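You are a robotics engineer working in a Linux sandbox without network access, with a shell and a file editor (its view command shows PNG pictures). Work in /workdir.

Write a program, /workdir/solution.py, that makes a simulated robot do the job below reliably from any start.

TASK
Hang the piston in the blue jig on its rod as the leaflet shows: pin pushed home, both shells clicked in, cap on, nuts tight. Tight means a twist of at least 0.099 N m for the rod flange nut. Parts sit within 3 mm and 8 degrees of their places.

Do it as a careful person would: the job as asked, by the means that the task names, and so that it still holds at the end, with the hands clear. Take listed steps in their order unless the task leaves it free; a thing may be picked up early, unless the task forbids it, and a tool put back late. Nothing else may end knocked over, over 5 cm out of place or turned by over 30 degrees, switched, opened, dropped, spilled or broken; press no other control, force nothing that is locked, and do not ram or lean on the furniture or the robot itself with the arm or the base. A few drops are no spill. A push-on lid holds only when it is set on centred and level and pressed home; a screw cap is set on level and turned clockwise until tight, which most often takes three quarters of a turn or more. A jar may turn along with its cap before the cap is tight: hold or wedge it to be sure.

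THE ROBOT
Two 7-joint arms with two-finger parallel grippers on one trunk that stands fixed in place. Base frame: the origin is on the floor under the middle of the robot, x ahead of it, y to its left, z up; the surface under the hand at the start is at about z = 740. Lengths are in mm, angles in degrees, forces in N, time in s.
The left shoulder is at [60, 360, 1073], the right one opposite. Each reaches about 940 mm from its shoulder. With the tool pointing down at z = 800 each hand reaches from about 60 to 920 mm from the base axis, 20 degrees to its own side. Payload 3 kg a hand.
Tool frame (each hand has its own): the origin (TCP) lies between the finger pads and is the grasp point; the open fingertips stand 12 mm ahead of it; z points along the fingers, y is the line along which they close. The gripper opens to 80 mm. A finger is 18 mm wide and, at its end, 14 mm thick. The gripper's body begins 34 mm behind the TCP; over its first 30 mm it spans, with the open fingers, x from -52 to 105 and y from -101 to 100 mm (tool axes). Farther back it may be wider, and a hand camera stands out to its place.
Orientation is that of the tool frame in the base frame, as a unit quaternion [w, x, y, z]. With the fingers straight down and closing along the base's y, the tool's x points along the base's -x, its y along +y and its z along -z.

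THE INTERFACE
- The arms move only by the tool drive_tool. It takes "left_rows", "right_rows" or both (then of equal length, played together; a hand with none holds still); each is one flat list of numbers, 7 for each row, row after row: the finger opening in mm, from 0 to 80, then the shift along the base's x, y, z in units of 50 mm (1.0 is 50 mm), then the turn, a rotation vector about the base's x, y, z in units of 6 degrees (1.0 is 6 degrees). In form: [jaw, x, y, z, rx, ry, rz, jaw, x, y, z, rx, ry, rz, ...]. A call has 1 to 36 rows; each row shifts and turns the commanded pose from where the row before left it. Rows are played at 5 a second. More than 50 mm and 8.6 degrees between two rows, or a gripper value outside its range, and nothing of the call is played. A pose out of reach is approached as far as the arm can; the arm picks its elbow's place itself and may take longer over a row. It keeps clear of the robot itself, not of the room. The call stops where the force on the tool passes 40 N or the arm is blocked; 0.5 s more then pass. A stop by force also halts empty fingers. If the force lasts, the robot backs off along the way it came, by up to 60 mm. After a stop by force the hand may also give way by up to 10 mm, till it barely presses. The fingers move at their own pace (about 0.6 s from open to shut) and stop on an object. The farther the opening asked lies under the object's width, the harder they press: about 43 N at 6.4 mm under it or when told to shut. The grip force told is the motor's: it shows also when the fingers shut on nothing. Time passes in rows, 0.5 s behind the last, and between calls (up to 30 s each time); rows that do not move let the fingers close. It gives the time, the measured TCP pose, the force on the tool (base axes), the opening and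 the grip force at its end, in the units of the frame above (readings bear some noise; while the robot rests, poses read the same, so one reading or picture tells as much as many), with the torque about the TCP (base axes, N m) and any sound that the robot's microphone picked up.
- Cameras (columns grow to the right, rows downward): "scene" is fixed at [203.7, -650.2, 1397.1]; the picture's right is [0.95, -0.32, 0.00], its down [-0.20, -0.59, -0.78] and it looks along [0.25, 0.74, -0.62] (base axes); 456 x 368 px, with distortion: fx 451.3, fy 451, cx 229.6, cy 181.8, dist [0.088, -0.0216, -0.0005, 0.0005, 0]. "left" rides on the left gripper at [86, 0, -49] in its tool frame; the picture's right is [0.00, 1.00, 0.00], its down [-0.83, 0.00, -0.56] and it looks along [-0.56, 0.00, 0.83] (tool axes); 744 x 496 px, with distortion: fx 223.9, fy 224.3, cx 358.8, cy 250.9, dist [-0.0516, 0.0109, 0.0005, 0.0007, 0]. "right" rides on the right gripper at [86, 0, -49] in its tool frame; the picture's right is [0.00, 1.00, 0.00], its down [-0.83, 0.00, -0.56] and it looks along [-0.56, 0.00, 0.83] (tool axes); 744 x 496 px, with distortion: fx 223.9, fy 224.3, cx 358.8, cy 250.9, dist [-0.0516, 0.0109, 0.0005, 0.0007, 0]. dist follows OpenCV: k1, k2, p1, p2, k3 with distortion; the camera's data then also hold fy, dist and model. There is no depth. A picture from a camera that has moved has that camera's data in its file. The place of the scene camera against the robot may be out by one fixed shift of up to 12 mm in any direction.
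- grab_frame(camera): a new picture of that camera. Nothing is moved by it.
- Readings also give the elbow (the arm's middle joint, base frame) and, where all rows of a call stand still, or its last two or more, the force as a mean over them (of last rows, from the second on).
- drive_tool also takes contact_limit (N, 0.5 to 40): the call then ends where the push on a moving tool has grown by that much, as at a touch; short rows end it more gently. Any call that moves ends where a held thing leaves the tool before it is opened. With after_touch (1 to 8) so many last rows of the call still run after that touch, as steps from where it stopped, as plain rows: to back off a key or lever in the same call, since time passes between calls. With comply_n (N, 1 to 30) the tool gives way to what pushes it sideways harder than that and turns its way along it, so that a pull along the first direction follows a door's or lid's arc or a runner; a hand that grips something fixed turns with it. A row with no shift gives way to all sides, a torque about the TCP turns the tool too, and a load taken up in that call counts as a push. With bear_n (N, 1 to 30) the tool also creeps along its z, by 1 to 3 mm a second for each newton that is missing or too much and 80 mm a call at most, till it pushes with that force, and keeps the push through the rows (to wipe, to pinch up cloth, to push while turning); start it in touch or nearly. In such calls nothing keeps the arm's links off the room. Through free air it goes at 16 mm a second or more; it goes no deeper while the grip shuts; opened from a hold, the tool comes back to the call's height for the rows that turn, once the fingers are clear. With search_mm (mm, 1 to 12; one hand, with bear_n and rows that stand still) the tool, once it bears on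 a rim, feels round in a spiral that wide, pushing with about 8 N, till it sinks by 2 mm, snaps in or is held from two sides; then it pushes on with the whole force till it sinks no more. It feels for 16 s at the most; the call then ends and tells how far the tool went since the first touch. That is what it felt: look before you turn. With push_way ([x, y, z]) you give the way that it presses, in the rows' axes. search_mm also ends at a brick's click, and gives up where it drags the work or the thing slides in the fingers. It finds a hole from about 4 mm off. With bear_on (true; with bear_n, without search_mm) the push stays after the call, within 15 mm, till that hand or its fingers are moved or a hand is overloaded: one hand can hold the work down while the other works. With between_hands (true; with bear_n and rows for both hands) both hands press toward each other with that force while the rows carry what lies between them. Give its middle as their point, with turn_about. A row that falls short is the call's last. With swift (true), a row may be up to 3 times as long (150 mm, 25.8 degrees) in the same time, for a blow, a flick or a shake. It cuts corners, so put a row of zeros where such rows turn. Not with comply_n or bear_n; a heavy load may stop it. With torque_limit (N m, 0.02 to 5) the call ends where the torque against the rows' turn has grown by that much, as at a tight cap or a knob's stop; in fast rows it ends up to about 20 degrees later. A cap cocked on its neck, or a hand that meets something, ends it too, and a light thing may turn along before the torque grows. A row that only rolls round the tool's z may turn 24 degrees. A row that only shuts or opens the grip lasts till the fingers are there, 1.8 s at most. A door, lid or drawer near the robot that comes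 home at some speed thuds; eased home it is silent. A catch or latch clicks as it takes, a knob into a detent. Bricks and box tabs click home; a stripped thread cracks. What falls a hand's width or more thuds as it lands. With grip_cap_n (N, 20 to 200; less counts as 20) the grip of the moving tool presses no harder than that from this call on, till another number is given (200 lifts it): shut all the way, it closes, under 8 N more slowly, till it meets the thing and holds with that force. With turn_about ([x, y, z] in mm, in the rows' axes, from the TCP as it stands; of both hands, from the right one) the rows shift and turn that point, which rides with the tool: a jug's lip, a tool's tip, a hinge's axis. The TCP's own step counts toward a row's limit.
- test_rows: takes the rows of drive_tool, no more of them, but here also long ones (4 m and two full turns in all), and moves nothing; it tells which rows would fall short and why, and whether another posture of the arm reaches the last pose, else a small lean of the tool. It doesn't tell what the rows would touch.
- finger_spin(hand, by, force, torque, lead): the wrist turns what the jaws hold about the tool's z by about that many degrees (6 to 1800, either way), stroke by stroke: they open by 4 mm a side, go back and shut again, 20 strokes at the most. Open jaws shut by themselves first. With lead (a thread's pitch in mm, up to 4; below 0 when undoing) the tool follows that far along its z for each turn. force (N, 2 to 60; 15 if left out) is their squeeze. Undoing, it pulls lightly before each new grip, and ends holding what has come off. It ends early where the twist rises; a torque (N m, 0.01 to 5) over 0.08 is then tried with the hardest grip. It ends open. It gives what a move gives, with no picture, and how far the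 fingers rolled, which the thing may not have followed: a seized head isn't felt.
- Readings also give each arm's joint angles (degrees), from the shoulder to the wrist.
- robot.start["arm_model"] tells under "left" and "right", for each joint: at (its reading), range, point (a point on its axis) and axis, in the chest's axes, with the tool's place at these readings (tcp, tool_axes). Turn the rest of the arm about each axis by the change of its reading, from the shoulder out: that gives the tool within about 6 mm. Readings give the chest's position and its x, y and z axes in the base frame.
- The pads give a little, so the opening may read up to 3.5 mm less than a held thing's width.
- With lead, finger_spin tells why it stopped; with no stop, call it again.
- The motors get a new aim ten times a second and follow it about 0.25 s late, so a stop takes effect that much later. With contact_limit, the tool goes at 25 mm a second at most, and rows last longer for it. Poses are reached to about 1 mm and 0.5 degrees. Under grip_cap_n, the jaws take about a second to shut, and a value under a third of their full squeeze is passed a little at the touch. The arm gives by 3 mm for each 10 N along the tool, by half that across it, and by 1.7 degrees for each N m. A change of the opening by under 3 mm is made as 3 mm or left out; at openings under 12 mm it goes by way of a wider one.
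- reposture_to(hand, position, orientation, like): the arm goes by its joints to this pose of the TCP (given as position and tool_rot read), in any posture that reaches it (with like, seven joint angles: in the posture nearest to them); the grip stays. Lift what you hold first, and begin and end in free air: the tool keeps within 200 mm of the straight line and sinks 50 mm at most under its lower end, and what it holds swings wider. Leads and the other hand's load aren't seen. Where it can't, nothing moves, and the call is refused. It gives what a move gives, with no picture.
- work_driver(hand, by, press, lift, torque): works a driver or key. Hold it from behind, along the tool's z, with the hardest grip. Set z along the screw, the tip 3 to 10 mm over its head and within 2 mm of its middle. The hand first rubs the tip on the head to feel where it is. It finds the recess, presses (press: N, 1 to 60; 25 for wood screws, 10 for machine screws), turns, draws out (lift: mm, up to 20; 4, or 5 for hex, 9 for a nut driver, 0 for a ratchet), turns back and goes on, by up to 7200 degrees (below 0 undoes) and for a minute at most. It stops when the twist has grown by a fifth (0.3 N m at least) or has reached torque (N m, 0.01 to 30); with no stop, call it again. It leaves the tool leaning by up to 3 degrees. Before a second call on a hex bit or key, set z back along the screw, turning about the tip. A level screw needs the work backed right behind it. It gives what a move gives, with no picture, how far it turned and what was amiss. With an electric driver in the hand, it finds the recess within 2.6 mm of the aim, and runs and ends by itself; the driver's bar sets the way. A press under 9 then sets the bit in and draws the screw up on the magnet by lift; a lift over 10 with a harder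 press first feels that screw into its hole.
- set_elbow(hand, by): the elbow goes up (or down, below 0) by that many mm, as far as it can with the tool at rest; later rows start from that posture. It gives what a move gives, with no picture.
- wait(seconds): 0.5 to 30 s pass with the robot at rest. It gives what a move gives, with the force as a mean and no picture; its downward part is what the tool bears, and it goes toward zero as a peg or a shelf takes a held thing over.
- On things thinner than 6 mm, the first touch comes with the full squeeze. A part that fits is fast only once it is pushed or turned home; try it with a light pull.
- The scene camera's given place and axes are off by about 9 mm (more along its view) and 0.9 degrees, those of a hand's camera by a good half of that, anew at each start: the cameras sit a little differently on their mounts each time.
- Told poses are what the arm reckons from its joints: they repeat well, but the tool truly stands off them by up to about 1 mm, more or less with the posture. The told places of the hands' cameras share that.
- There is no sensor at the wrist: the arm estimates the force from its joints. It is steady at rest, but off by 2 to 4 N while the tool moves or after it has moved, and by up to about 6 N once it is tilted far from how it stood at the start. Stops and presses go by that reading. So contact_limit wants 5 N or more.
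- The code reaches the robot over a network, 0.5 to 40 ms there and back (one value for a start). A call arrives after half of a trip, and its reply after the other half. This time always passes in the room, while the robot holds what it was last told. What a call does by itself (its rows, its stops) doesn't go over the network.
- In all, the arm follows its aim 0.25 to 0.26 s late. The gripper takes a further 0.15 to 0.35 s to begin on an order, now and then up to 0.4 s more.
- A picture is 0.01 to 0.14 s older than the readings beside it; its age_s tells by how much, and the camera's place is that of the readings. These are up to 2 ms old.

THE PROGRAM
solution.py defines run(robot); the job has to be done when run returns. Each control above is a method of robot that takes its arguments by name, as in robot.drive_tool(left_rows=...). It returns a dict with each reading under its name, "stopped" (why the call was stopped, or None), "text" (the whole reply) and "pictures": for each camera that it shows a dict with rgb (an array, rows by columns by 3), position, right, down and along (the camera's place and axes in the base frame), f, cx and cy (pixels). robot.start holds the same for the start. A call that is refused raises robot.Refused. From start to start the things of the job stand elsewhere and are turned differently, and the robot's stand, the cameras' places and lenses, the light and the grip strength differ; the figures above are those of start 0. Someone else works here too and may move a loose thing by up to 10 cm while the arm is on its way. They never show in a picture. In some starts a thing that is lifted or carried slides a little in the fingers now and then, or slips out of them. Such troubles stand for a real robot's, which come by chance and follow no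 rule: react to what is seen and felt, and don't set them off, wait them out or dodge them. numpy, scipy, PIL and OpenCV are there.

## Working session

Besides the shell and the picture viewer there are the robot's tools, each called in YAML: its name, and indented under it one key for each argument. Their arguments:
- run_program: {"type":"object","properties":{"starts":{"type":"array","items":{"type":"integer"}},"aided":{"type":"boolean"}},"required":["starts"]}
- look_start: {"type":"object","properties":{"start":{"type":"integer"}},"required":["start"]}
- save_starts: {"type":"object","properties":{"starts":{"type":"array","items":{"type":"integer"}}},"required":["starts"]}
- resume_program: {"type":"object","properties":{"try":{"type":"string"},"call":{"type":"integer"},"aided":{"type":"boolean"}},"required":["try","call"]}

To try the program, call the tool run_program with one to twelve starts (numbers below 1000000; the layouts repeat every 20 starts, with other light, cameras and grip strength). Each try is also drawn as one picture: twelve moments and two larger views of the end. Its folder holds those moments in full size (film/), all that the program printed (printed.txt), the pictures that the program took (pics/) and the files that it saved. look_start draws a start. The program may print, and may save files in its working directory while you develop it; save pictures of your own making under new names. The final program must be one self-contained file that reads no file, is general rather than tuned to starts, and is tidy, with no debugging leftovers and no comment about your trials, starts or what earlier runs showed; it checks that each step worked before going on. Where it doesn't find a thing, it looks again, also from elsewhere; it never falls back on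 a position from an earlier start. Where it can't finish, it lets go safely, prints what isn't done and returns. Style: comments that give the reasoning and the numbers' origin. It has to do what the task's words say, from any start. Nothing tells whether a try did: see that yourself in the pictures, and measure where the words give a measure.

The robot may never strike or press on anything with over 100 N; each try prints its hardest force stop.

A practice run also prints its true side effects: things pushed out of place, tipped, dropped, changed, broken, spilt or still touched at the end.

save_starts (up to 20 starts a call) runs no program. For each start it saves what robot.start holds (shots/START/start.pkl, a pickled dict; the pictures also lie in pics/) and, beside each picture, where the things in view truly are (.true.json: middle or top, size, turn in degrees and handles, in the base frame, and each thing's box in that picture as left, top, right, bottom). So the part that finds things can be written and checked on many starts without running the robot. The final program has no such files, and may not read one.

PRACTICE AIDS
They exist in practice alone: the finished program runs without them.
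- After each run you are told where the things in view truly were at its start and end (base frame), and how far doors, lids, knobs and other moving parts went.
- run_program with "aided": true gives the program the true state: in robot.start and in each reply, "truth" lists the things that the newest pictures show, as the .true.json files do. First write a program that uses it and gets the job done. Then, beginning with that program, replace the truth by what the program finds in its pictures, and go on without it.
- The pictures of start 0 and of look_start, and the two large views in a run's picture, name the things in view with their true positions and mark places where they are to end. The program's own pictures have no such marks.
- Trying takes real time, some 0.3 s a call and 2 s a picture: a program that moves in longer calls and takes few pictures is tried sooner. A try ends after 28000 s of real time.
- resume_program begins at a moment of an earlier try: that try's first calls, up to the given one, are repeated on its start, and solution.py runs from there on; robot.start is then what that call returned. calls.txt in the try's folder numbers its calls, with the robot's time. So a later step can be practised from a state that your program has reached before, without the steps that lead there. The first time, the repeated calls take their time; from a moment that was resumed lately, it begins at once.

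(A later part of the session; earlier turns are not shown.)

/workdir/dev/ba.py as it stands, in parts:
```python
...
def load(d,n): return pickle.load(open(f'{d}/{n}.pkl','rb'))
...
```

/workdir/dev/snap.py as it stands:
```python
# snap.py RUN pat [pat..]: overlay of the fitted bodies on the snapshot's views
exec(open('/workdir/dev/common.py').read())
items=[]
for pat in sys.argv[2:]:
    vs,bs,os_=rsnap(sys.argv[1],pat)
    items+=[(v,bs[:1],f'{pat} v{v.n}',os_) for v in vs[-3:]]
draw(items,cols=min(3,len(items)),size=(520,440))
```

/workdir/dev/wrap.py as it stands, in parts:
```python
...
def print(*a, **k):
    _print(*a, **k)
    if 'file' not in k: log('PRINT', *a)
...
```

View /workdir/runs/046_start89/film.png

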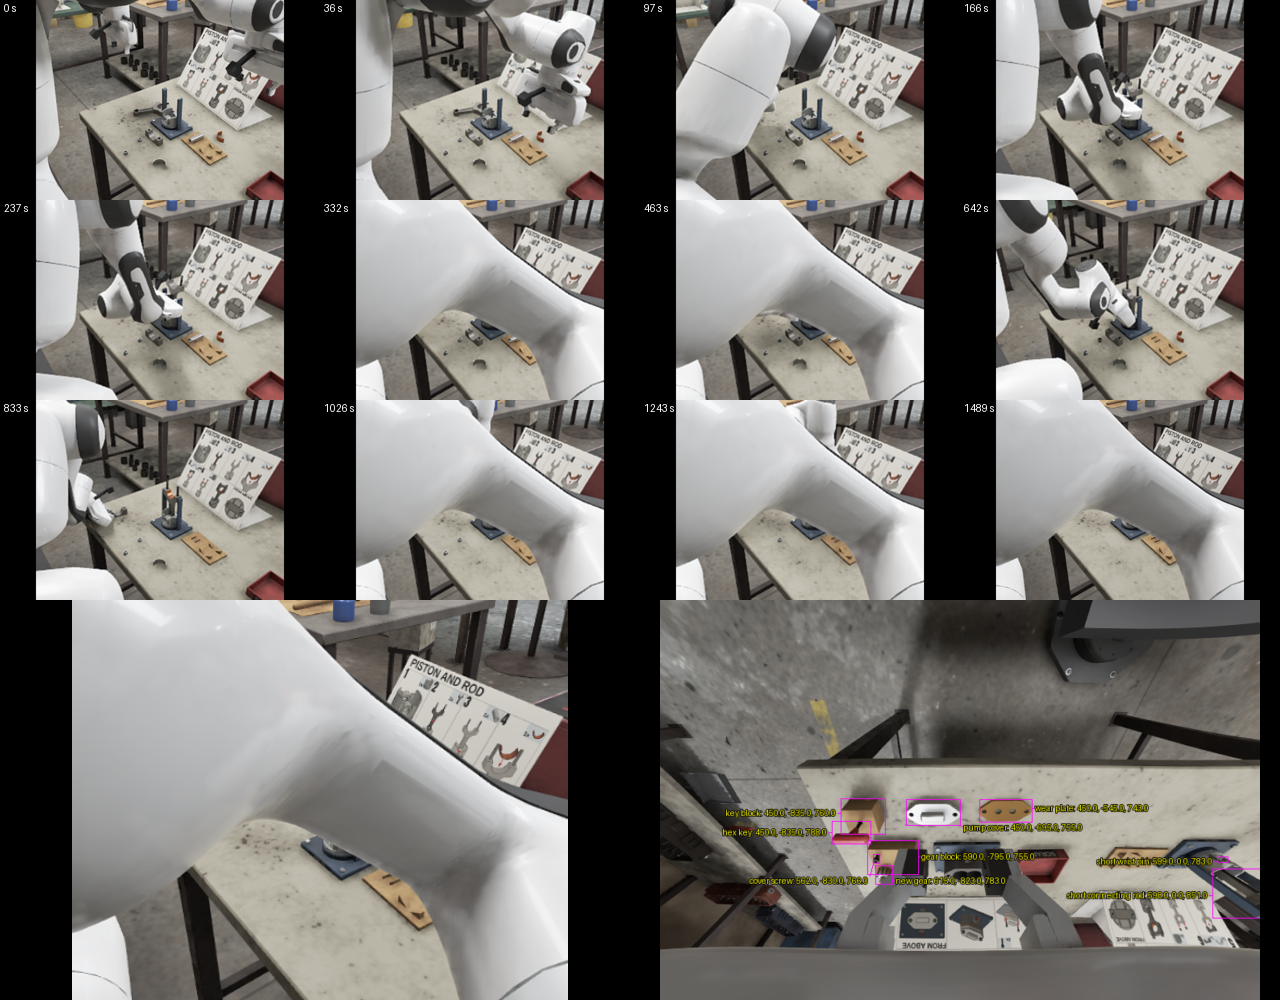

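```bash
cd /workdir && awk '/=== fit_nut/{f=1} f' runs/046_start89/log.txt | grep -vE 'repos' | cut -c1-260 | sed -n 18,200p | grep -vE '^ *view' | sed 's/J \[[^]]*\]//' | head -90; python3 - <<'EOF'
import pickle,glob
last=None
for f in sorted(glob.glob('/workdir/runs/046_start89/v*.pkl'))[55:]:
    p=pickle.load(open(f,'rb'))
    d={t['name']:(t['centre'],t['tilt'],t['yaw']) for t in p['truth'] if t['name'] in('silver bearing shell','rod cap','new piston')}
    if d!=last: print(f[-8:-4],d)
    last=d
EOF
```

```text
 #610 t1077 l drive [600.4, -30.7, 986.0] w 12.3 F [-1.7, 1.6, -1.3]     
 #612 t1079 l drive [599.9, -31.5, 961.9] w 12.3 F [-3.2, 1.9, 0.4]     
 slid? 0.47 [-0.2, 0.0, 0.2] 1.0
 refit first nut held score 0.47 moved [-0.0, 0.0, 0.1] [0.0, 0.3, -0.0] at [600.1, -31.1, 952.2] TRUE-est [-1.1, -0.9, -0.2] tilt 0 yaw 90.0
 refit rod  score 0.39 moved [0.8, 0.4, 0.0] [0.1, 0.2, 0.1] at [600.8, -0.3, 851.5] TRUE-est [0.2, 0.3, -0.5] tilt 0 yaw -1.0
 refit rod  score 0.39 moved [0.8, 0.4, 0.0] [0.1, 0.2, 0.1] at [600.8, -0.3, 851.5] TRUE-est [0.2, 0.3, -0.5] tilt 0 yaw -1.0
 #614 t1084 l drive [600.5, -30.6, 961.7] w 12.3 F [-3.4, 1.6, 0.5]     
 #615 t1085 l drive{'contact_limit': 8.0} [601.2, -30.9, 951.6] w 12.3 F [-2.3, 1.9, 1.3]     
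 #616 t1089 l drive{'contact_limit': 6} [601.2, -31.2, 945.9] w 12.3 F [-1.7, 2.6, 2.8]   stopped in row 15 (left hand): the force on the to  
 #617 t1127 l finge{'by': 600, 'torque': 0.125, 'lead': 1.25} [601.9, -30.7, 943.5] w 21.6 F [-2.5, 1.2, 0.9]    {'fingers rolled': 600.0, 'strokes': 5} 
 #618 t1128 l drive{'contact_limit': 8.0} [601.9, -30.7, 943.4] w 21.6 F [-2.5, 1.1, 0.9]     
 #619 t1168 l finge{'by': 600, 'torque': 0.125, 'lead': 1.25} [601.4, -29.8, 941.2] w 21.6 F [-1.1, 1.9, 0.7]    {'fingers rolled': 600.0, 'strokes': 5} 
 #620 t1169 l drive{'contact_limit': 8.0} [601.4, -29.8, 941.2] w 21.6 F [-1.3, 1.8, 0.7]     
 #621 t1208 l finge{'by': 600, 'torque': 0.125, 'lead': 1.25} [601.8, -30.0, 938.8] w 21.6 F [-2.4, 0.7, -0.2]    {'fingers rolled': 600.0, 'strokes': 4} 
 #622 t1209 l drive{'contact_limit': 8.0} [601.8, -30.0, 938.8] w 21.6 F [-2.5, 0.8, -0.3]     
 #623 t1243 l finge{'by': 600, 'torque': 0.125, 'lead': 1.25} [600.7, -30.2, 937.9] w 21.6 F [-2.6, 1.7, -0.5]   the twist at the wrist rose to the torque asked for {'fingers rolled': 322.0, 'strokes': 4} 
 #624 t1244 l drive [600.7, -30.2, 937.9] w 24.6 F [-2.7, 1.7, -0.3]     
 #625 t1246 l drive [600.7, -29.5, 982.8] w 24.6 F [-0.3, 2.5, 0.4]     
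=== square_up
 CHOSE to turn the piston back: left #1 cost 0.8 [601.0, -0.4, 926.0] tilt 0 yaw -91 
 #626 t1247 l drive [600.2, -30.5, 983.3] w 39.6 F [-0.1, 2.8, 1.1]     
 #630 t1253 l drive [599.9, -86.0, 981.1] w 39.6 F [-1.6, 2.0, -1.0]     
 #632 t1254 l drive [600.5, -0.5, 970.8] w 39.6 F [0.2, 1.3, 0.2]     
 refit rod  score 0.28 moved [0.3, 0.4, -0.0] [-0.1, 0.1, -2.6] at [601.1, 0.1, 851.5] TRUE-est [-1.1, -0.1, -0.5] tilt 0 yaw -5.0
 refit rod  score 0.39 moved [-0.4, 0.5, -0.0] [-0.1, 0.1, -4.8] at [600.4, 0.2, 851.5] TRUE-est [-0.4, -0.2, -0.5] tilt 0 yaw -5.0
 #634 t1259 l drive [600.6, -0.5, 971.3] w 39.6 F [0.2, 1.0, -0.6]     
 #635 t1262 l drive{'contact_limit': 8.0} [600.6, -0.1, 924.9] w 39.6 F [-1.2, 1.6, 1.8]     
 #636 t1263 l drive [600.6, -0.1, 925.0] w 0.0 F [-1.2, 1.6, 1.7]     
 #637 t1264 l drive [600.6, -0.1, 925.0] w 40.0 F [-1.1, 1.7, 1.7]     
 #638 t1265 l drive [599.9, -0.1, 970.9] w 40.0 F [-0.8, 1.8, -1.0]     
=== fit_nut
 APPROACH second nut to_go [12.9 23.9 34.9]
  #639 t1268 l drive [600.0, -0.1, 970.5] w 29.0 F [-0.9, 1.6, -1.0]     
  #642 t1273 l drive [453.9, -0.7, 809.8] w 29.0 F [-2.0, 3.1, 1.3]     
  #644 t1275 l drive [454.4, 0.0, 800.8] w 29.0 F [-0.6, 3.0, 0.8]     
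  locate second nut half (25, 25): [455.6, -0.6, 746.0] up [0.0, 0.0, 1.0] score 0.55  TRUE-est [-0.6, -0.4, 0.0] tilt 0 yaw -5.0 
 PICK second nut left grip 0 open 29 cost 11.6 [455.6, -0.6, 755.2] tilt 0 yaw -36
  #646 t1277 l drive [455.5, -0.6, 800.7] w 29.0 F [-0.9, 2.3, 0.5]     
  #647 t1280 l drive{'contact_limit': 8.0} [456.0, -1.0, 756.2] w 29.0 F [-1.4, 0.5, -0.2]     
  #648 t1281 l drive [456.1, -1.0, 756.3] w 12.3 F [-1.4, 0.3, 0.2]     
  #649 t1282 l drive [455.3, 0.3, 801.1] w 12.3 F [-1.0, 1.9, -1.6]     
 CHOSE to fit the second nut: left #2 cost 3.1 [600.6, 30.2, 941.2] tilt 0 yaw -60 
 #655 t1288 l drive [601.3, 29.9, 986.9] w 12.3 F [-1.6, 1.7, 0.8]     
 #657 t1290 l drive [601.5, 29.5, 962.3] w 12.3 F [-2.2, 0.6, -0.9]     
 slid? 0.52 [-0.1, 0.0, -0.0] 1.0
 refit first nut held score 0.51 moved [-0.0, 0.0, -0.0] [0.0, 0.3, -0.0] at [601.0, 29.6, 951.9] TRUE-est [-1.0, 0.4, 0.1] tilt 0 yaw -30.0
 refit rod  score 0.39 moved [-0.1, 0.4, -0.0] [-0.1, 0.0, -4.8] at [600.3, 0.5, 851.5] TRUE-est [-0.3, -0.5, -0.5] tilt 0 yaw -5.0
 refit rod  score 0.39 moved [-0.1, 0.4, -0.0] [-0.1, 0.0, -4.8] at [600.3, 0.5, 851.5] TRUE-est [-0.3, -0.5, -0.5] tilt 0 yaw -5.0
 #659 t1295 l drive [603.7, 30.4, 962.0] w 12.3 F [-1.9, 0.6, 0.0]     
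 #660 t1296 l drive{'contact_limit': 8.0} [603.7, 30.1, 952.5] w 12.3 F [-2.3, 1.2, 1.4]     
 #661 t1300 l drive{'contact_limit': 6} [603.8, 30.0, 946.4] w 12.3 F [-2.5, 1.4, 1.1]   stopped in row 15 (left hand): the force on the to  
 #662 t1338 l finge{'by': 600, 'torque': 0.125, 'lead': 1.25} [602.6, 31.0, 944.9] w 21.6 F [-2.3, 2.7, -1.0]    {'fingers rolled': 600.0, 'strokes': 5} 
 #663 t1339 l drive{'contact_limit': 8.0} [602.6, 31.0, 943.3] w 21.6 F [-2.4, 3.1, -1.3]     
 #664 t1379 l finge{'by': 600, 'torque': 0.125, 'lead': 1.25} [601.5, 31.3, 942.3] w 21.6 F [-1.7, 0.9, -0.6]    {'fingers rolled': 600.0, 'strokes': 5} 
 #665 t1379 l drive{'contact_limit': 8.0} [601.6, 31.0, 940.9] w 21.6 F [-1.6, 1.2, -0.1]     
 #666 t1419 l finge{'by': 600, 'torque': 0.125, 'lead': 1.25} [601.0, 31.7, 938.9] w 21.6 F [-0.7, -0.3, 0.4]    {'fingers rolled': 600.0, 'strokes': 4} 
 #667 t1420 l drive{'contact_limit': 8.0} [601.0, 31.7, 939.0] w 21.6 F [-0.7, -0.4, 0.4]     
 #668 t1463 l finge{'by': 600, 'torque': 0.125, 'lead': 1.25} [601.5, 31.3, 937.4] w 21.7 F [-2.3, 1.5, 0.2]   the twist at the wrist rose to the torque asked for {'fingers rolled': 364.0, 'strokes': 5} 
 #669 t1464 l drive [601.5, 31.3, 937.4] w 24.7 F [-2.2, 1.5, 0.1]     
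 #670 t1465 l drive [600.8, 31.2, 982.6] w 24.7 F [0.5, 1.2, -1.3]     
=== square_up
 CHOSE to turn the piston back: left #1 cost 0.8 [600.5, 0.6, 926.0] tilt 0 yaw -95 
 #671 t1466 l drive [600.8, 31.0, 982.6] w 39.6 F [0.4, 1.1, -1.2]     
 #672 t1467 l drive [600.9, 0.2, 980.5] w 39.6 F [-1.2, 3.4, -0.5]     
 #674 t1469 l drive [593.8, -86.2, 980.8] w 39.6 F [-1.5, 3.0, -0.9]     
 #676 t1470 l drive [601.0, -0.3, 970.9] w 39.6 F [-3.7, 0.0, -1.5]     
 refit rod  score 0.24 moved [-0.6, -0.4, -0.0] [0.0, 0.1, -0.4] at [599.6, 0.2, 851.4] TRUE-est [-1.6, -0.2, -0.4] tilt 1 yaw -9.0
 refit rod  score 0.40 moved [-3.2, -0.5, -0.0] [0.0, -0.3, -3.9] at [597.3, 0.0, 851.4] TRUE-est [0.7, -0.0, -0.4] tilt 1 yaw -9.0
 #678 t1476 l drive [597.2, 0.2, 970.8] w 39.6 F [-3.2, 3.1, -1.9]     
 #679 t1478 l drive{'contact_limit': 8.0} [597.6, -0.1, 925.7] w 39.6 F [-1.9, 1.3, -0.7]     
 #680 t1480 l drive [597.6, 0.0, 925.6] w 0.0 F [-2.1, 1.2, -0.4]     
 #681 t1481 l drive [597.7, 0.0, 925.7] w 40.0 F [-2.0, 1.4, -0.5]     
 #682 t1482 l drive [597.1, -0.4, 970.6] w 40.0 F [-1.4, 2.4, -1.6]     
=== stand_back
PRINT Done: pin home, both shells clicked in, cap on, both nuts tight.
PRINT calls 687 views 90 time 1489 cpu 334
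v056 {'rod cap': ([470.0, 190.0, 754.0], 0, -100.0), 'silver bearing shell': ([446.0, -138.0, 749.0], 90, 51.0), 'new piston': ([600.0, 0.0, 779.0], 0, 180.0)}
v057 {'rod cap': ([470.0, 190.0, 754.0], 0, -100.0), 'silver bearing shell': ([430.0, -150.0, 797.0], 16, -40.0), 'new piston': ([600.0, 0.0, 779.0], 0, 180.0)}
v058 {'rod cap': ([470.0, 190.0, 754.0], 0, -100.0), 'silver bearing shell': ([432.0, -151.0, 751.0], 11, -40.0), 'new piston': ([600.0, 0.0, 779.0], 0, 180.0)}
v060 {'rod cap': ([470.0, 190.0, 754.0], 0, -100.0), 'silver bearing shell': ([471.0, 191.0, 799.0], 6, -60.0), 'new piston': ([600.0, 0.0, 779.0], 0, 180.0)}
v061 {'rod cap': ([470.0, 190.0, 754.0], 0, -100.0), 'silver bearing shell': ([472.0, 189.0, 788.0], 6, -100.0), 'new piston': ([600.0, 0.0, 779.0], 0, 180.0)}
v062 {'rod cap': ([470.0, 190.0, 754.0], 0, -100.0), 'silver bearing shell': ([470.0, 190.0, 758.0], 0, -100.0), 'new piston': ([600.0, 0.0, 779.0], 0, 180.0)}
v064 {'rod cap': ([471.0, 189.0, 754.0], 0, -101.0), 'silver bearing shell': ([471.0, 189.0, 757.0], 0, -101.0), 'new piston': ([600.0, 0.0, 779.0], 0, 180.0)}
v066 {'rod cap': ([490.0, 210.0, 825.0], 90, -40.0), 'silver bearing shell': ([488.0, 208.0, 825.0], 90, -40.0), 'new piston': ([600.0, 0.0, 779.0], 0, 180.0)}
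v067 {'rod cap': ([490.0, 210.0, 779.0], 90, -40.0), 'silver bearing shell': ([488.0, 208.0, 779.0], 90, -40.0), 'new piston': ([600.0, 0.0, 779.0], 0, 180.0)}
v069 {'rod cap': ([517.0, 240.0, 754.0], 0, -41.0), 'silver bearing shell': ([517.0, 240.0, 757.0], 0, -41.0), 'new piston': ([600.0, 0.0, 779.0], 0, 180.0)}
v074 {'rod cap': ([599.0, 0.0, 970.0], 0, -141.0), 'silver bearing shell': ([599.0, 0.0, 972.0], 0, -141.0), 'new piston': ([600.0, 0.0, 779.0], 0, 180.0)}
v075 {'rod cap': ([599.0, 0.0, 960.0], 0, 180.0), 'silver bearing shell': ([599.0, 0.0, 963.0], 0, 180.0), 'new piston': ([600.0, 0.0, 779.0], 0, 180.0)}
v076 {'rod cap': ([600.0, -1.0, 909.0], 0, 179.0), 'silver bearing shell': ([600.0, -1.0, 912.0], 0, 179.0), 'new piston': ([600.0, 0.0, 779.0], 0, 180.0)}
v081 {'rod cap': ([600.0, 1.0, 909.0], 0, 175.0), 'silver bearing shell': ([600.0, 1.0, 912.0], 0, 175.0), 'new piston': ([600.0, 1.0, 779.0], 0, 174.0)}
v088 {'rod cap': ([597.0, 0.0, 909.0], 1, 171.0), 'silver bearing shell': ([597.0, 0.0, 912.0], 1, 171.0), 'new piston': ([599.0, 0.0, 779.0], 0, 173.0)}
```

```bash
cd /workdir && ls runs/046_start89/s07*; python3 dev/snap.py 046_start89 071_loc_cap 073_loc_cap 075_refit_cap
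```

```text
runs/046_start89/s071_loc_cap.pkl
runs/046_start89/s073_loc_cap.pkl
runs/046_start89/s075_refit_cap_held.pkl
runs/046_start89/s075_refit_rod.pkl
runs/046_start89/s078_loc_first_nut.pkl
```

View /workdir/dev/v.png

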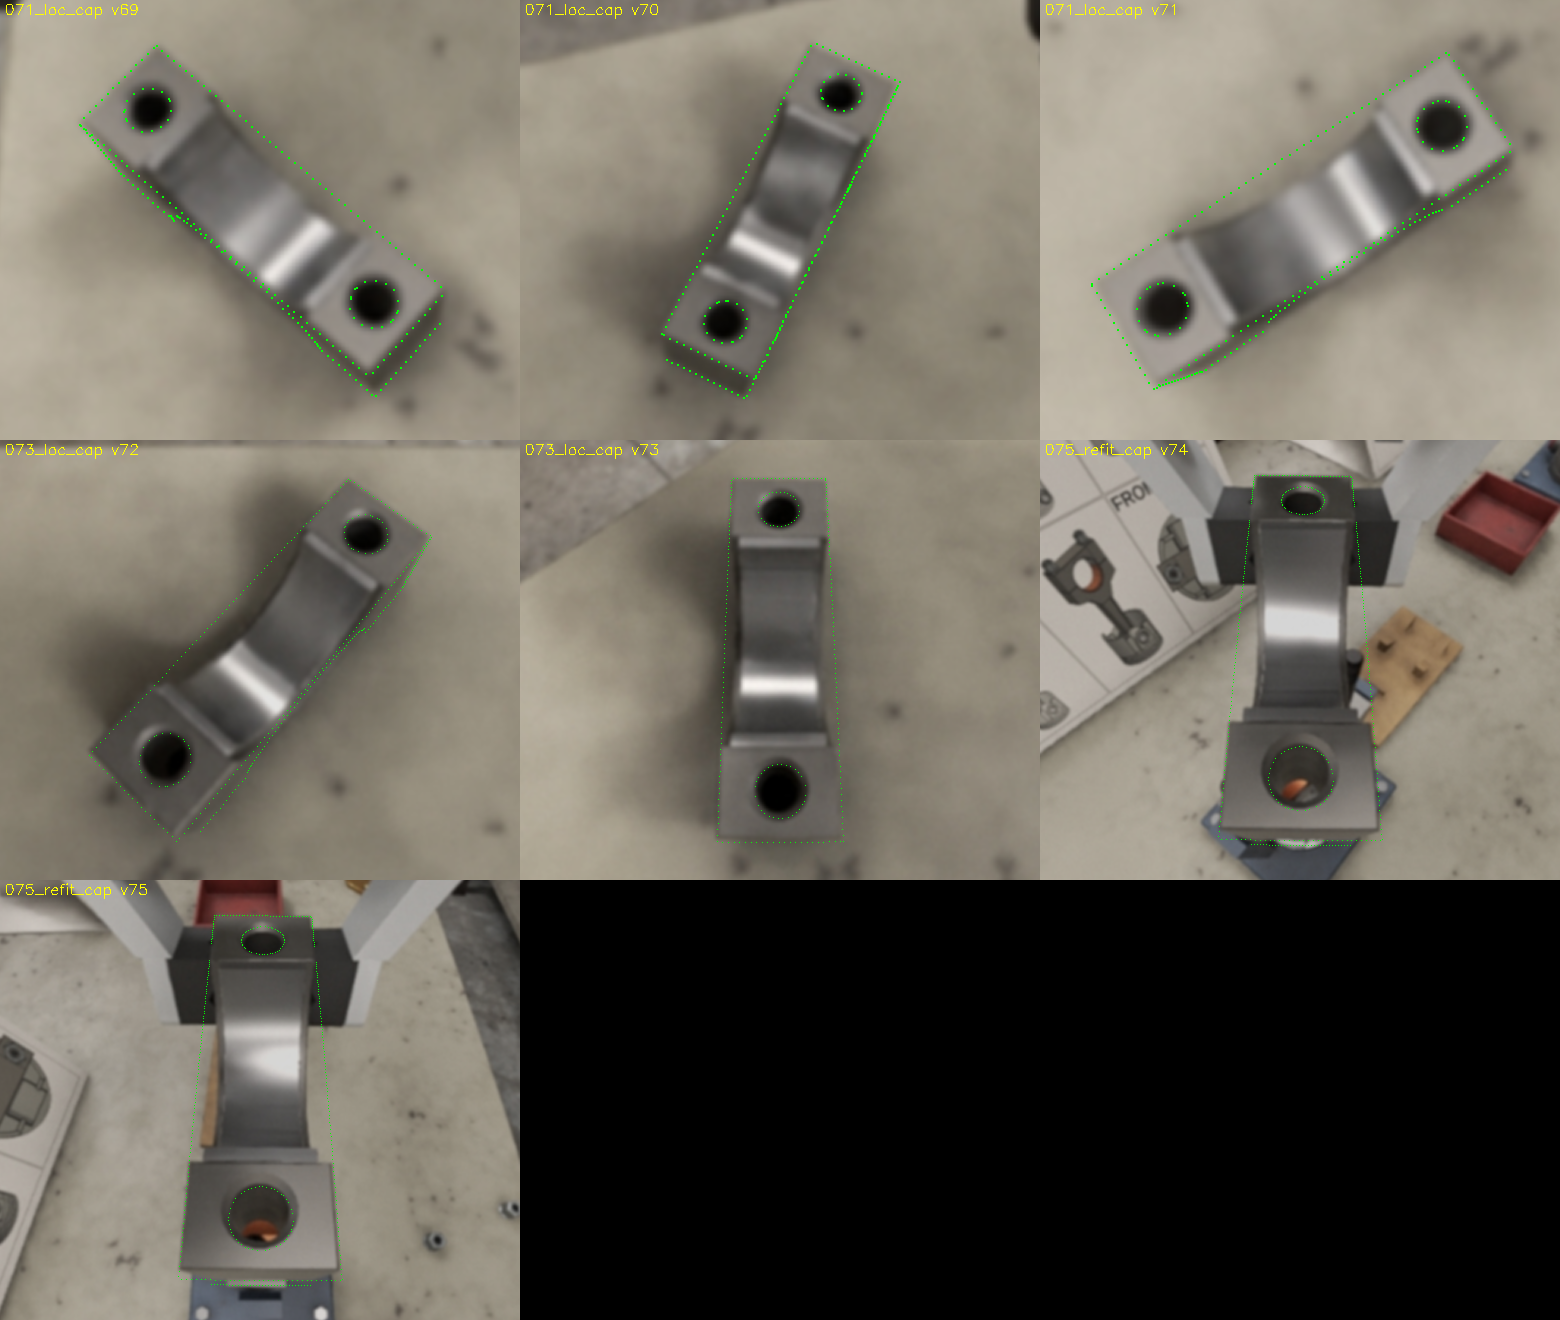

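```bash
cd /workdir && for r in runs/0[34]*; do [ -f $r/log.txt ] || continue; w=$(awk '/=== square_up/{f=1} /=== fit_nut|=== stand/{f=0} f&&/ drive /{print}' $r/log.txt | sed 's/.* w \([0-9.]*\) .*/\1/' | awk '$1<30{printf "%s ",$1}'); [ -n "$w" ] && echo -n "$(basename $r | sed s/_start/:/) [$w] "; done; echo; for s in 83 87 88; do echo "--- $s"; grep -E 'refit|PRINT|CHOSE|slid|PICK' runs/046_start$s/log.txt | grep -B7 -A0 'would not go in' | cut -c1-175; done
```

```text
031:29 [21.8 21.8 ] 031:30 [21.8 21.8 ] 031:32 [22.0 21.7 ] 031:33 [21.8 21.8 ] 032:31 [21.9 21.9 ] 032:36 [21.7 21.7 ] 032:37 [21.8 21.8 ] 033:26 [21.8 21.8 ] 033:34 [21.9 21.9 ] 033:35 [21.8 ] 033:38 [21.8 21.8 ] 033:39 [21.8 21.8 ] 033:48 [21.8 21.9 ] 035:35 [21.8 ] 036:40 [21.8 21.7 ] 036:41 [21.8 21.8 ] 036:42 [21.8 21.8 ] 036:43 [21.8 21.8 ] 036:44 [21.7 22.0 ] 036:45 [21.8 21.8 ] 036:46 [21.8 21.8 ] 036:47 [21.9 21.9 ] 037:50 [21.9 21.9 ] 037:51 [21.8 21.8 ] 037:53 [21.8 21.8 ] 037:55 [21.8 21.8 ] 037:58 [21.9 21.9 ] 037:59 [21.6 21.6 ] 038:52 [21.6 21.6 ] 038:56 [21.7 21.7 ] 038:60 [21.8 21.8 ] 038:61 [21.8 21.8 ] 038:63 [21.8 21.8 ] 039:49 [21.8 21.8 ] 039:54 [21.7 21.7 ] 039:57 [21.8 21.8 ] 039:62 [21.8 21.8 ] 039:64 [21.6 21.6 ] 039:65 [21.8 21.8 ] 039:67 [21.8 21.8 ] 041:66 [21.8 21.8 ] 041:68 [21.8 21.8 ] 041:69 [21.8 21.8 ] 041:70 [21.9 21.9 ] 041:71 [21.8 21.8 ] 041:72 [21.6 22.0 ] 041:73 [21.8 21.8 ] 041:86 [21.8 21.8 ] 042:75 [22.0 22.0 ] 042:76 [21.9 21.9 ] 042:77 [21.8 21.8 ] 042:78 [21.8 21.8 ] 042:79 [21.8 21.8 ] 042:80 [21.8 21.8 ] 042:84 [21.8 21.8 ] 046:74 [21.8 21.8 ] 046:81 [21.8 21.8 ] 046:82 [21.8 21.8 ] 046:83 [21.8 21.8 ] 046:85 [21.8 21.8 ] 046:87 [21.8 21.8 ] 046:88 [21.8 21.8 ] 046:89 [0.0 0.0 ] 
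--- 83
 PICK rod right grip 2 open 41 cost 12.9 [476.8, 83.3, 755.8] tilt 18 yaw 166
 CHOSE to fit the rod: right #0 cost 3.3 [545.3, -50.6, 845.8] tilt 72 yaw 180 
 slid? 0.60 [0.2, -0.0, 0.1] -2.0
 refit rod held score 0.48 moved [0.5, -0.1, 0.1] [-0.2, -0.8, 0.1] at [549.2, -51.1, 891.6] TRUE-est [0.8, 1.1, 2.4] tilt 2 yaw 0.0
 refit rod  score 0.59 moved [-1.0, -0.5, -0.0] [0.0, -0.0, -0.1] at [549.0, -50.8, 808.5] TRUE-est [1.0, 0.8, 85.5] tilt 2 yaw 0.0
 refit piston  score 0.62 moved [0.1, -0.0, -0.0] [0.0, 0.0, 0.0] at [549.1, -50.8, 779.0] TRUE-est [0.9, 0.8, 0.0] tilt 0 yaw -180.0
PRINT Setback: the rod would not go in
--- 87
  slid? 0.63 [-0.3, -0.0, 0.1] 0.0
  refit cap held score 0.63 moved [-0.2, -0.0, 0.1] [0.0, 0.2, 0.0] at [530.8, 210.3, 823.1] TRUE-est [-0.8, -0.3, -0.1] tilt 90 yaw 40.0
 PICK cap left grip 13 open 36 cost 10.8 [533.8, 204.9, 810.1] tilt 66 yaw -50
 CHOSE to fit the cap: left #0 cost 1.7 [501.3, 31.8, 915.4] tilt 24 yaw -90 
 slid? 0.77 [-7.3, -0.0, 6.6] 22.0
 refit cap held score 0.58 moved [-0.4, -0.0, -0.6] [-0.0, -0.0, -0.0] at [501.7, 0.1, 961.2] TRUE-est [-0.7, -1.1, -1.2] tilt 180 yaw 0.0
 refit rod  score 0.63 moved [0.2, -0.2, 0.0] [0.1, -0.1, 0.2] at [501.3, 0.0, 851.5] TRUE-est [-0.3, -0.0, -0.5] tilt 0 yaw 0.0
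PRINT Setback: the cap would not go in
--- 88
 refit cap held score 0.73 moved [-0.1, 0.0, 0.1] [-0.0, -0.3, 0.0] at [651.7, -1.6, 959.3] TRUE-est [-0.7, 1.6, 0.7] tilt 180 yaw -1.0
 refit rod  score 0.62 moved [0.3, -0.1, -0.1] [-0.1, -0.0, -0.3] at [652.0, -0.9, 851.4] TRUE-est [-1.0, 0.9, -0.4] tilt 0 yaw -1.0
 PICK first nut right grip 0 open 29 cost 11.6 [499.3, -189.3, 755.2] tilt 0 yaw -153
 CHOSE to fit the first nut: right #4 cost 3.1 [651.4, -30.8, 941.1] tilt 0 yaw 59 
 slid? 0.55 [-0.0, -0.0, 1.1] 1.0
 refit first nut held score 0.53 moved [0.9, -0.0, 0.4] [0.0, 0.1, 0.0] at [650.4, -31.7, 951.5] TRUE-est [0.6, 2.7, -1.5] tilt 0 yaw 29.0
 refit rod  score 0.59 moved [-0.4, -0.0, -0.0] [0.0, -0.0, 0.4] at [651.6, -0.9, 851.4] TRUE-est [-0.6, 0.9, -0.4] tilt 0 yaw -1.0
PRINT Setback: the first nut would not go in
--
  slid? 0.54 [0.1, 0.0, 0.0] 0.0
  refit first nut held score 0.54 moved [0.1, 0.0, 0.1] [0.0, 0.0, 0.0] at [759.9, 148.5, 790.8] TRUE-est [0.1, 0.5, 0.2] tilt 0 yaw 110.0
 PICK second nut left grip 0 open 29 cost 11.4 [760.6, 149.3, 755.2] tilt 0 yaw -39
 CHOSE to fit the second nut: left #4 cost 3.1 [650.8, 29.0, 941.0] tilt 0 yaw -60 
 slid? 0.52 [0.3, -0.0, 0.9] 3.0
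 refit first nut held score 0.48 moved [1.1, -0.0, 0.2] [0.0, 0.4, -0.0] at [650.3, 30.3, 951.3] TRUE-est [0.7, -0.3, -1.3] tilt 0 yaw 90.0
 refit rod  score 0.56 moved [-0.3, 0.3, -0.0] [0.1, 0.1, 0.1] at [650.6, -0.8, 851.3] TRUE-est [-0.6, 0.8, -0.3] tilt 0 yaw 0.0
PRINT Setback: the second nut would not go in
```

```bash
cd /workdir && grep -E 'PRINT|===|locate|LOOK|SURVEY|PICK|PUT|HOP|DRAG' runs/046_start82/log.txt | cut -c1-165 | awk '/=== fit_nut/{f=1} f' | head -120
```

```text
=== fit_nut
  locate first nut half (25, 25): [317.8, -183.6, 746.0] up [0.0, 0.0, 1.0] score 0.58  TRUE-est [1.2, -0.4, 0.0] tilt 0 yaw 50.0 
 PICK first nut left grip 1 open 29 cost 11.6 [317.8, -183.6, 755.2] tilt 0 yaw -100
PRINT Setback: the first nut slipped out of the fingers
=== fit_nut
 LOOK_AROUND
 locate first nut half (150, 150): [428.8, -68.0, 754.4] up [0.0, 1.0, -0.0] score 0.40  TRUE-est [0.2, -0.0, -0.4] tilt 90 yaw 41.0 (cpu 9s)
 SURVEY
 locate first nut half (260, 360): [428.7, -67.6, 754.4] up [-0.0, 1.0, -0.0] score 0.35  TRUE-est [0.3, -0.4, -0.4] tilt 90 yaw 41.0 (cpu 21s)
 LOOK_AROUND
 locate first nut half (60, 60): [428.8, -68.3, 754.4] up [0.0, 1.0, 0.0] score 0.52  TRUE-est [0.2, 0.3, -0.4] tilt 90 yaw 41.0 (cpu 7s)
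  LOOK_AROUND
  locate first nut half (25, 25): [428.8, -68.1, 754.4] up [0.0, 1.0, -0.0] score 0.53  TRUE-est [0.2, 0.1, -0.4] tilt 90 yaw 41.0 
 DRAG first nut
  locate first nut half (25, 25): [428.4, -67.0, 754.4] up [0.0, 1.0, -0.0] score 0.52  TRUE-est [0.6, -1.0, -0.4] tilt 90 yaw 41.0 
 LOOK_AROUND
 locate first nut half (150, 150): [472.6, -69.5, 746.4] up [0.0, 1.0, -0.0] score 0.29  TRUE-est [-0.6, 2.5, 0.6] tilt 90 yaw 10.0 (cpu 5s)
 SURVEY
 locate first nut half (260, 360): NONE TRUE-est [42.7, -67.1, 7.0] tilt 90 yaw 10.0 (cpu 13s)
 LOOK_AROUND
 locate first nut half (60, 60): NONE TRUE-est [177.7, -254.1, 1.0] tilt 90 yaw 10.0 (cpu 6s)
 LOOK_AROUND
 locate first nut half (60, 60): NONE TRUE-est [122.9, -234.8, 1.0] tilt 90 yaw 10.0 (cpu 4s)
 LOOK_AROUND
 locate first nut half (60, 60): NONE TRUE-est [38.2, -69.5, -0.0] tilt 0 yaw -173.0 (cpu 11s)
  LOOK_AROUND
  locate first nut half (25, 25): [471.5, -67.1, 746.4] up [0.0, 1.0, -0.0] score 0.35  TRUE-est [0.5, 0.1, 0.6] tilt 90 yaw 10.0 (cpu 4s)
 DRAG first nut
  locate first nut half (25, 25): [471.5, -67.3, 746.4] up [0.0, 1.0, -0.0] score 0.40  TRUE-est [0.5, 0.3, 0.6] tilt 90 yaw 10.0 
 LOOK_AROUND
 locate first nut half (150, 150): [471.9, -75.9, 746.4] up [-0.0, 1.0, 0.0] score 0.40  TRUE-est [1.1, 0.9, 0.6] tilt 90 yaw 7.0 (cpu 5s)
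 SURVEY
 locate first nut half (260, 360): NONE TRUE-est [43.7, -75.1, 7.0] tilt 90 yaw 7.0 (cpu 15s)
 LOOK_AROUND
 locate first nut half (60, 60): [472.6, -78.0, 746.4] up [-0.0, 1.0, -0.0] score 0.28  TRUE-est [0.4, 3.0, 0.6] tilt 90 yaw 7.0 (cpu 7s)
 LOOK_AROUND
 locate first nut half (60, 60): NONE TRUE-est [178.9, -262.4, 1.0] tilt 90 yaw 7.0 (cpu 5s)
 LOOK_AROUND
 locate first nut half (60, 60): NONE TRUE-est [38.0, -69.7, -0.0] tilt 0 yaw -173.0 (cpu 9s)
  LOOK_AROUND
  locate first nut half (25, 25): [472.5, -78.1, 746.4] up [-0.0, 1.0, 0.0] score 0.29  TRUE-est [0.5, 3.1, 0.6] tilt 90 yaw 7.0 (cpu 5s)
 DRAG first nut
  locate first nut half (25, 25): [472.7, -78.1, 746.4] up [0.0, 1.0, -0.0] score 0.39  TRUE-est [0.3, 3.1, 0.6] tilt 90 yaw 7.0 
 LOOK_AROUND
 locate first nut half (150, 150): [478.9, -88.1, 746.4] up [0.0, 1.0, -0.0] score 0.42  TRUE-est [0.1, 0.1, -0.4] tilt 90 yaw 170.0 (cpu 2s)
  LOOK_AROUND
  locate first nut half (25, 25): [478.9, -87.5, 746.4] up [0.0, 1.0, 0.0] score 0.36  TRUE-est [0.1, -0.5, -0.4] tilt 90 yaw 170.0 
 DRAG first nut
  locate first nut half (25, 25): [479.2, -87.8, 746.4] up [0.0, 1.0, -0.0] score 0.46  TRUE-est [-0.2, -0.2, -0.4] tilt 90 yaw 170.0 
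 LOOK_AROUND
 locate first nut half (150, 150): [478.7, -103.1, 746.4] up [0.0, 1.0, 0.0] score 0.29  TRUE-est [0.3, 3.1, -0.4] tilt 90 yaw 168.0 (cpu 8s)
 SURVEY
 locate first nut half (260, 360): [478.2, -99.3, 746.4] up [-0.0, 1.0, 0.0] score 0.30  TRUE-est [0.8, -0.7, -0.4] tilt 90 yaw 168.0 (cpu 22s)
 LOOK_AROUND
 locate first nut half (60, 60): [478.9, -103.1, 746.4] up [-0.0, 1.0, 0.0] score 0.31  TRUE-est [0.1, 3.1, -0.4] tilt 90 yaw 168.0 (cpu 6s)
 LOOK_AROUND
 locate first nut half (60, 60): [294.0, 188.9, 746.0] up [0.0, 0.0, 1.0] score 0.32  TRUE-est [42.0, -332.9, -0.0] tilt 0 yaw -173.0 (cpu 6s)
 LOOK_AROUND
 locate first nut half (60, 60): NONE TRUE-est [38.0, -69.5, -0.0] tilt 0 yaw -173.0 (cpu 10s)
  locate first nut half (25, 25): NONE TRUE-est [42.0, -332.9, -0.0] tilt 0 yaw -173.0 (cpu 6s)
  locate first nut half (130, 130): NONE TRUE-est [42.0, -332.9, -0.0] tilt 0 yaw -173.0 (cpu 7s)
PRINT Setback: the first nut is no longer where it was seen
=== fit_nut
 LOOK_AROUND
 locate first nut half (150, 150): NONE TRUE-est [42.0, -332.9, -4.0] tilt 0 yaw -173.0 (cpu 11s)
 SURVEY
 locate first nut half (260, 360): NONE TRUE-est [49.7, -100.1, 6.0] tilt 90 yaw 168.0 (cpu 20s)
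 LOOK_AROUND
 locate first nut half (60, 60): [479.0, -103.1, 746.4] up [-0.0, 1.0, -0.0] score 0.32  TRUE-est [0.0, 3.1, -0.4] tilt 90 yaw 168.0 (cpu 5s)
 LOOK_AROUND
 locate first nut half (60, 60): NONE TRUE-est [147.3, -307.9, -0.0] tilt 90 yaw 168.0 (cpu 5s)
 LOOK_AROUND
 locate first nut half (60, 60): NONE TRUE-est [-16.7, -210.8, -10.4] tilt 90 yaw 168.0 (cpu 5s)
  LOOK_AROUND
  locate first nut half (25, 25): [479.1, -103.3, 746.4] up [-0.0, 1.0, -0.0] score 0.29  TRUE-est [-0.1, 3.3, -0.4] tilt 90 yaw 168.0 (cpu 4s)
 DRAG first nut
  locate first nut half (25, 25): [479.0, -100.1, 746.4] up [0.0, 1.0, 0.0] score 0.44  TRUE-est [0.0, 0.1, -0.4] tilt 90 yaw 168.0 
 LOOK_AROUND
 locate first nut half (150, 150): NONE TRUE-est [0.0, 5.1, -4.0] tilt 90 yaw 168.0 (cpu 4s)
 SURVEY
 locate first nut half (260, 360): NONE TRUE-est [-93.3, -144.1, 6.0] tilt 0 yaw -173.0 (cpu 21s)
 LOOK_AROUND
 locate first nut half (60, 60): [479.0, -208.1, 746.4] up [-0.0, 1.0, 0.0] score 0.30  TRUE-est [-0.0, 3.1, -0.4] tilt 90 yaw 168.0 (cpu 6s)
 LOOK_AROUND
 locate first nut half (60, 60): NONE TRUE-est [-13.3, -311.3, -0.0] tilt 0 yaw -173.0 (cpu 5s)
 LOOK_AROUND
 locate first nut half (60, 60): NONE TRUE-est [37.4, -69.5, -0.0] tilt 0 yaw -173.0 (cpu 9s)
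  locate first nut half (25, 25): [478.7, -203.7, 746.4] up [0.0, 1.0, -0.0] score 0.35  TRUE-est [0.3, -1.3, -0.4] tilt 90 yaw 168.0 (cpu 5s)
  locate first nut half (25, 25): [478.2, -204.9, 746.4] up [0.0, 1.0, -0.0] score 0.43  TRUE-est [0.8, -0.1, -0.4] tilt 90 yaw 168.0 (cpu 7s)
 PICK first nut right grip 20 open 31 cost 25.4 [478.4, -206.3, 756.8] tilt 40 yaw -80
 PUT DOWN first nut
  locate first nut half (25, 25): [539.8, -220.8, 746.0] up [0.0, 0.0, 1.0] score 0.64  TRUE-est [1.2, 0.8, 0.0] tilt 0 yaw -159.0 
  locate first nut half (25, 25): [540.2, -219.0, 746.0] up [-0.0, -0.0, 1.0] score 0.56  TRUE-est [0.8, -1.0, 0.0] tilt 0 yaw -159.0 (cpu 2s)
 PICK first nut right grip 0 open 29 cost 11.9 [540.2, -219.0, 755.2] tilt 0 yaw 171
=== square_up
=== fit_nut
  locate second nut half (25, 25): [335.1, -142.8, 746.0] up [0.0, 0.0, 1.0] score 0.47  TRUE-est [0.9, -1.2, 0.0] tilt 0 yaw -173.0 
 PICK second nut left grip 0 open 29 cost 11.6 [335.1, -142.8, 755.2] tilt 0 yaw -143
=== square_up
=== stand_back
PRINT Done: pin home, both shells clicked in, cap on, both nuts tight.
PRINT calls 1336 views 243 time 2457 cpu 701
```

```bash
cd /workdir && L=runs/046_start88/log.txt; n=$(grep -n 'CHOSE to fit the first nut' $L | head -1 | cut -d: -f1); sed -n "$((n-8)),$((n+32))p" $L | grep -v repos | sed 's/J \[[^]]*\]//' | cut -c1-150; echo ...; n=$(grep -n 'CHOSE to fit the first nut' $L | tail -1 | cut -d: -f1); sed -n "$((n-8)),$((n+22))p" $L | grep -v repos | sed 's/J \[[^]]*\]//' | cut -c1-150
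```

```text
  #345 t551 r drive [499.7, -189.2, 800.2] w 30.0 F [0.2, -0.7, 1.2]     
  view 58
  locate first nut half (25, 25): [499.3, -189.3, 746.0] up [0.0, 0.0, 1.0] score 0.52  TRUE-est [-0.3, 0.3, 0.0] tilt 0 yaw 178.0 (cpu 2s)
 PICK first nut right grip 0 open 29 cost 11.6 [499.3, -189.3, 755.2] tilt 0 yaw -153
  #347 t554 r drive [499.4, -189.6, 800.3] w 30.0 F [0.3, -0.8, 0.9]     
  #348 t557 r drive{'contact_limit': 8.0} [499.5, -189.7, 755.5] w 30.0 F [-0.4, 0.1, 1.7]     
  #349 t558 r drive [499.5, -189.6, 755.5] w 12.4 F [-0.4, 0.0, 1.6]     
  #350 t559 r drive [499.3, -189.5, 800.5] w 12.4 F [0.3, -0.5, 0.5]     
 CHOSE to fit the first nut: right #4 cost 3.1 [651.4, -30.8, 941.1] tilt 0 yaw 59 
 view 59
 #356 t566 r drive [651.6, -30.9, 985.6] w 12.4 F [0.2, -0.4, 0.3]     
 #358 t568 r drive [650.8, -30.5, 961.4] w 12.4 F [0.3, -0.2, 0.5]     
 view 60
 slid? 0.55 [-0.0, -0.0, 1.1] 1.0
 refit first nut held score 0.53 moved [0.9, -0.0, 0.4] [0.0, 0.1, 0.0] at [650.4, -31.7, 951.5] TRUE-est [0.6, 2.7, -1.5] tilt 0 yaw 29.0
 refit rod  score 0.59 moved [-0.4, -0.0, -0.0] [0.0, -0.0, 0.4] at [651.6, -0.9, 851.4] TRUE-est [-0.6, 0.9, -0.4] tilt 0 yaw -1.0
 #360 t570 r drive [651.5, -30.0, 961.2] w 12.4 F [-0.1, 0.0, -0.1]     
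 #361 t572 r drive{'contact_limit': 8.0} [651.5, -29.7, 952.3] w 12.4 F [0.4, -0.2, 1.3]     
 #362 t574 r drive{'contact_limit': 6} [651.6, -29.7, 948.0] w 12.4 F [0.2, -0.5, 1.8]   stopped in row 12 (right hand): the force on the t  
 #363 t576 r drive{'contact_limit': 8.0} [651.0, -29.9, 952.0] w 12.4 F [1.5, -0.7, 1.2]     
 #364 t578 r drive{'contact_limit': 6} [651.2, -29.6, 948.3] w 12.2 F [0.6, -0.7, 1.9]   stopped in row 11 (right hand): the force on the t  
 #365 t579 r drive{'contact_limit': 8.0} [651.6, -31.2, 952.4] w 12.2 F [0.1, -0.4, 0.5]     
 #366 t581 r drive{'contact_limit': 6} [652.1, -31.0, 950.3] w 12.2 F [0.1, -0.4, 1.3]   stopped in row 8 (right hand): the force on the to  
 #367 t582 r drive{'contact_limit': 8.0} [652.4, -29.4, 951.5] w 12.2 F [0.7, -1.2, 0.2]     
 #368 t584 r drive{'contact_limit': 6} [652.3, -29.2, 950.3] w 12.4 F [1.3, -1.5, 0.6]   stopped in row 8 (right hand): the force on the to  
 #369 t585 r drive{'contact_limit': 8.0} [650.8, -30.1, 952.4] w 12.4 F [1.6, -0.3, 0.6]     
 #370 t587 r drive{'contact_limit': 6} [650.9, -29.6, 948.0] w 12.2 F [1.0, -0.2, 1.7]   stopped in row 7 (right hand): the force on the to  
 #371 t588 r drive{'contact_limit': 8.0} [652.1, -30.8, 952.4] w 12.1 F [-0.2, -0.6, 0.6]     
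 #372 t590 r drive{'contact_limit': 6} [652.8, -30.5, 950.4] w 12.1 F [-0.1, -0.9, 1.7]   stopped in row 8 (right hand): the force on the to  
 #373 t591 r drive{'contact_limit': 8.0} [651.5, -28.6, 952.1] w 12.1 F [0.2, -1.0, 0.5]     
 #374 t593 r drive{'contact_limit': 6} [652.0, -28.6, 950.5] w 12.1 F [-0.5, -1.0, 1.3]   stopped in row 8 (right hand): the force on the to  
 #375 t594 r drive{'contact_limit': 8.0} [651.3, -31.3, 951.7] w 12.1 F [-0.1, -0.2, -0.3]     
 #376 t597 r drive{'contact_limit': 6} [651.3, -30.8, 947.9] w 12.1 F [-0.2, 0.4, 1.2]   stopped in row 11 (right hand): the force on the t  
 #377 t598 r drive{'contact_limit': 8.0} [653.3, -29.3, 952.3] w 12.1 F [0.0, 0.5, 1.3]     
 #378 t600 r drive{'contact_limit': 6} [653.3, -29.5, 950.7] w 12.1 F [-0.1, 0.4, 2.0]   stopped in row 8 (right hand): the force on the to  
 #379 t600 r drive{'contact_limit': 8.0} [650.3, -29.7, 952.1] w 12.1 F [0.8, 0.3, 1.0]     
...
  #463 t729 r drive [480.8, -30.7, 800.6] w 29.0 F [-1.1, -0.1, 1.3]     
  view 64
  locate first nut half (25, 25): [482.5, -29.4, 746.0] up [-0.0, -0.0, 1.0] score 0.54  TRUE-est [-0.5, 0.4, 0.0] tilt 0 yaw 10.0 
 PICK first nut right grip 1 open 29 cost 11.5 [482.5, -29.4, 755.2] tilt 0 yaw 160
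  #465 t732 r drive [482.5, -29.7, 800.3] w 29.0 F [-1.1, -0.5, 0.3]     
  #466 t735 r drive{'contact_limit': 8.0} [482.4, -29.1, 755.8] w 29.0 F [-0.1, -1.3, 2.2]     
  #467 t736 r drive [482.4, -29.1, 755.9] w 12.4 F [0.0, -1.2, 2.3]     
  #468 t737 r drive [482.4, -29.5, 800.4] w 12.4 F [-0.2, 0.4, -0.3]     
 CHOSE to fit the first nut: right #5 cost 3.1 [651.2, -30.8, 941.1] tilt 0 yaw 119 
 view 65
 #474 t743 r drive [651.1, -31.0, 986.1] w 12.4 F [0.0, -1.2, 0.5]     
 #476 t746 r drive [650.6, -30.2, 962.1] w 12.4 F [-0.4, 0.0, 0.9]     
 view 66
 slid? 0.47 [-0.8, -0.0, 0.0] 6.0
 refit first nut held score 0.44 moved [-0.5, 0.0, 0.1] [0.0, 0.1, 0.0] at [651.7, -30.4, 951.7] TRUE-est [-1.7, 1.4, 0.3] tilt 0 yaw -30.0
 refit rod  score 0.58 moved [0.0, -0.3, -0.0] [-0.1, 0.1, 0.6] at [651.6, -1.3, 851.3] TRUE-est [-1.6, 1.3, -0.3] tilt 0 yaw 0.0
 #478 t750 r drive [652.1, -30.9, 961.8] w 12.4 F [-0.2, 0.0, 0.6]     
 #479 t751 r drive{'contact_limit': 8.0} [651.9, -31.1, 952.2] w 12.4 F [-0.5, 0.0, 2.2]     
 #480 t755 r drive{'contact_limit': 6} [651.7, -31.1, 946.2] w 12.4 F [0.0, 0.1, 1.9]   stopped in row 15 (right hand): the force on the t  
 #481 t794 r finge{'by': 600, 'torque': 0.125, 'lead': 1.25} [650.7, -31.2, 943.4] w 21.6 F [-0.6, -0.1, 0.9]    {'fingers rolled': 600.0, 'strokes': 
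 #482 t795 r drive{'contact_limit': 8.0} [650.7, -31.2, 943.4] w 21.6 F [-0.5, -0.2, 0.9]     
 #483 t834 r finge{'by': 600, 'torque': 0.125, 'lead': 1.25} [650.6, -31.0, 941.5] w 21.6 F [0.2, -0.5, 0.5]    {'fingers rolled': 600.0, 'strokes': 5
 #484 t835 r drive{'contact_limit': 8.0} [650.6, -31.1, 941.5] w 21.6 F [0.3, -0.5, 0.6]     
 #485 t874 r finge{'by': 600, 'torque': 0.125, 'lead': 1.25} [650.3, -30.9, 938.4] w 21.6 F [-0.6, -1.2, 0.5]    {'fingers rolled': 600.0, 'strokes': 
 #486 t875 r drive{'contact_limit': 8.0} [650.5, -31.1, 939.4] w 21.6 F [-0.7, -1.3, -0.1]     
 #487 t910 r finge{'by': 600, 'torque': 0.125, 'lead': 1.25} [650.6, -31.2, 937.9] w 21.6 F [-0.6, -0.2, 0.6]   the twist at the wrist rose to the tor
```

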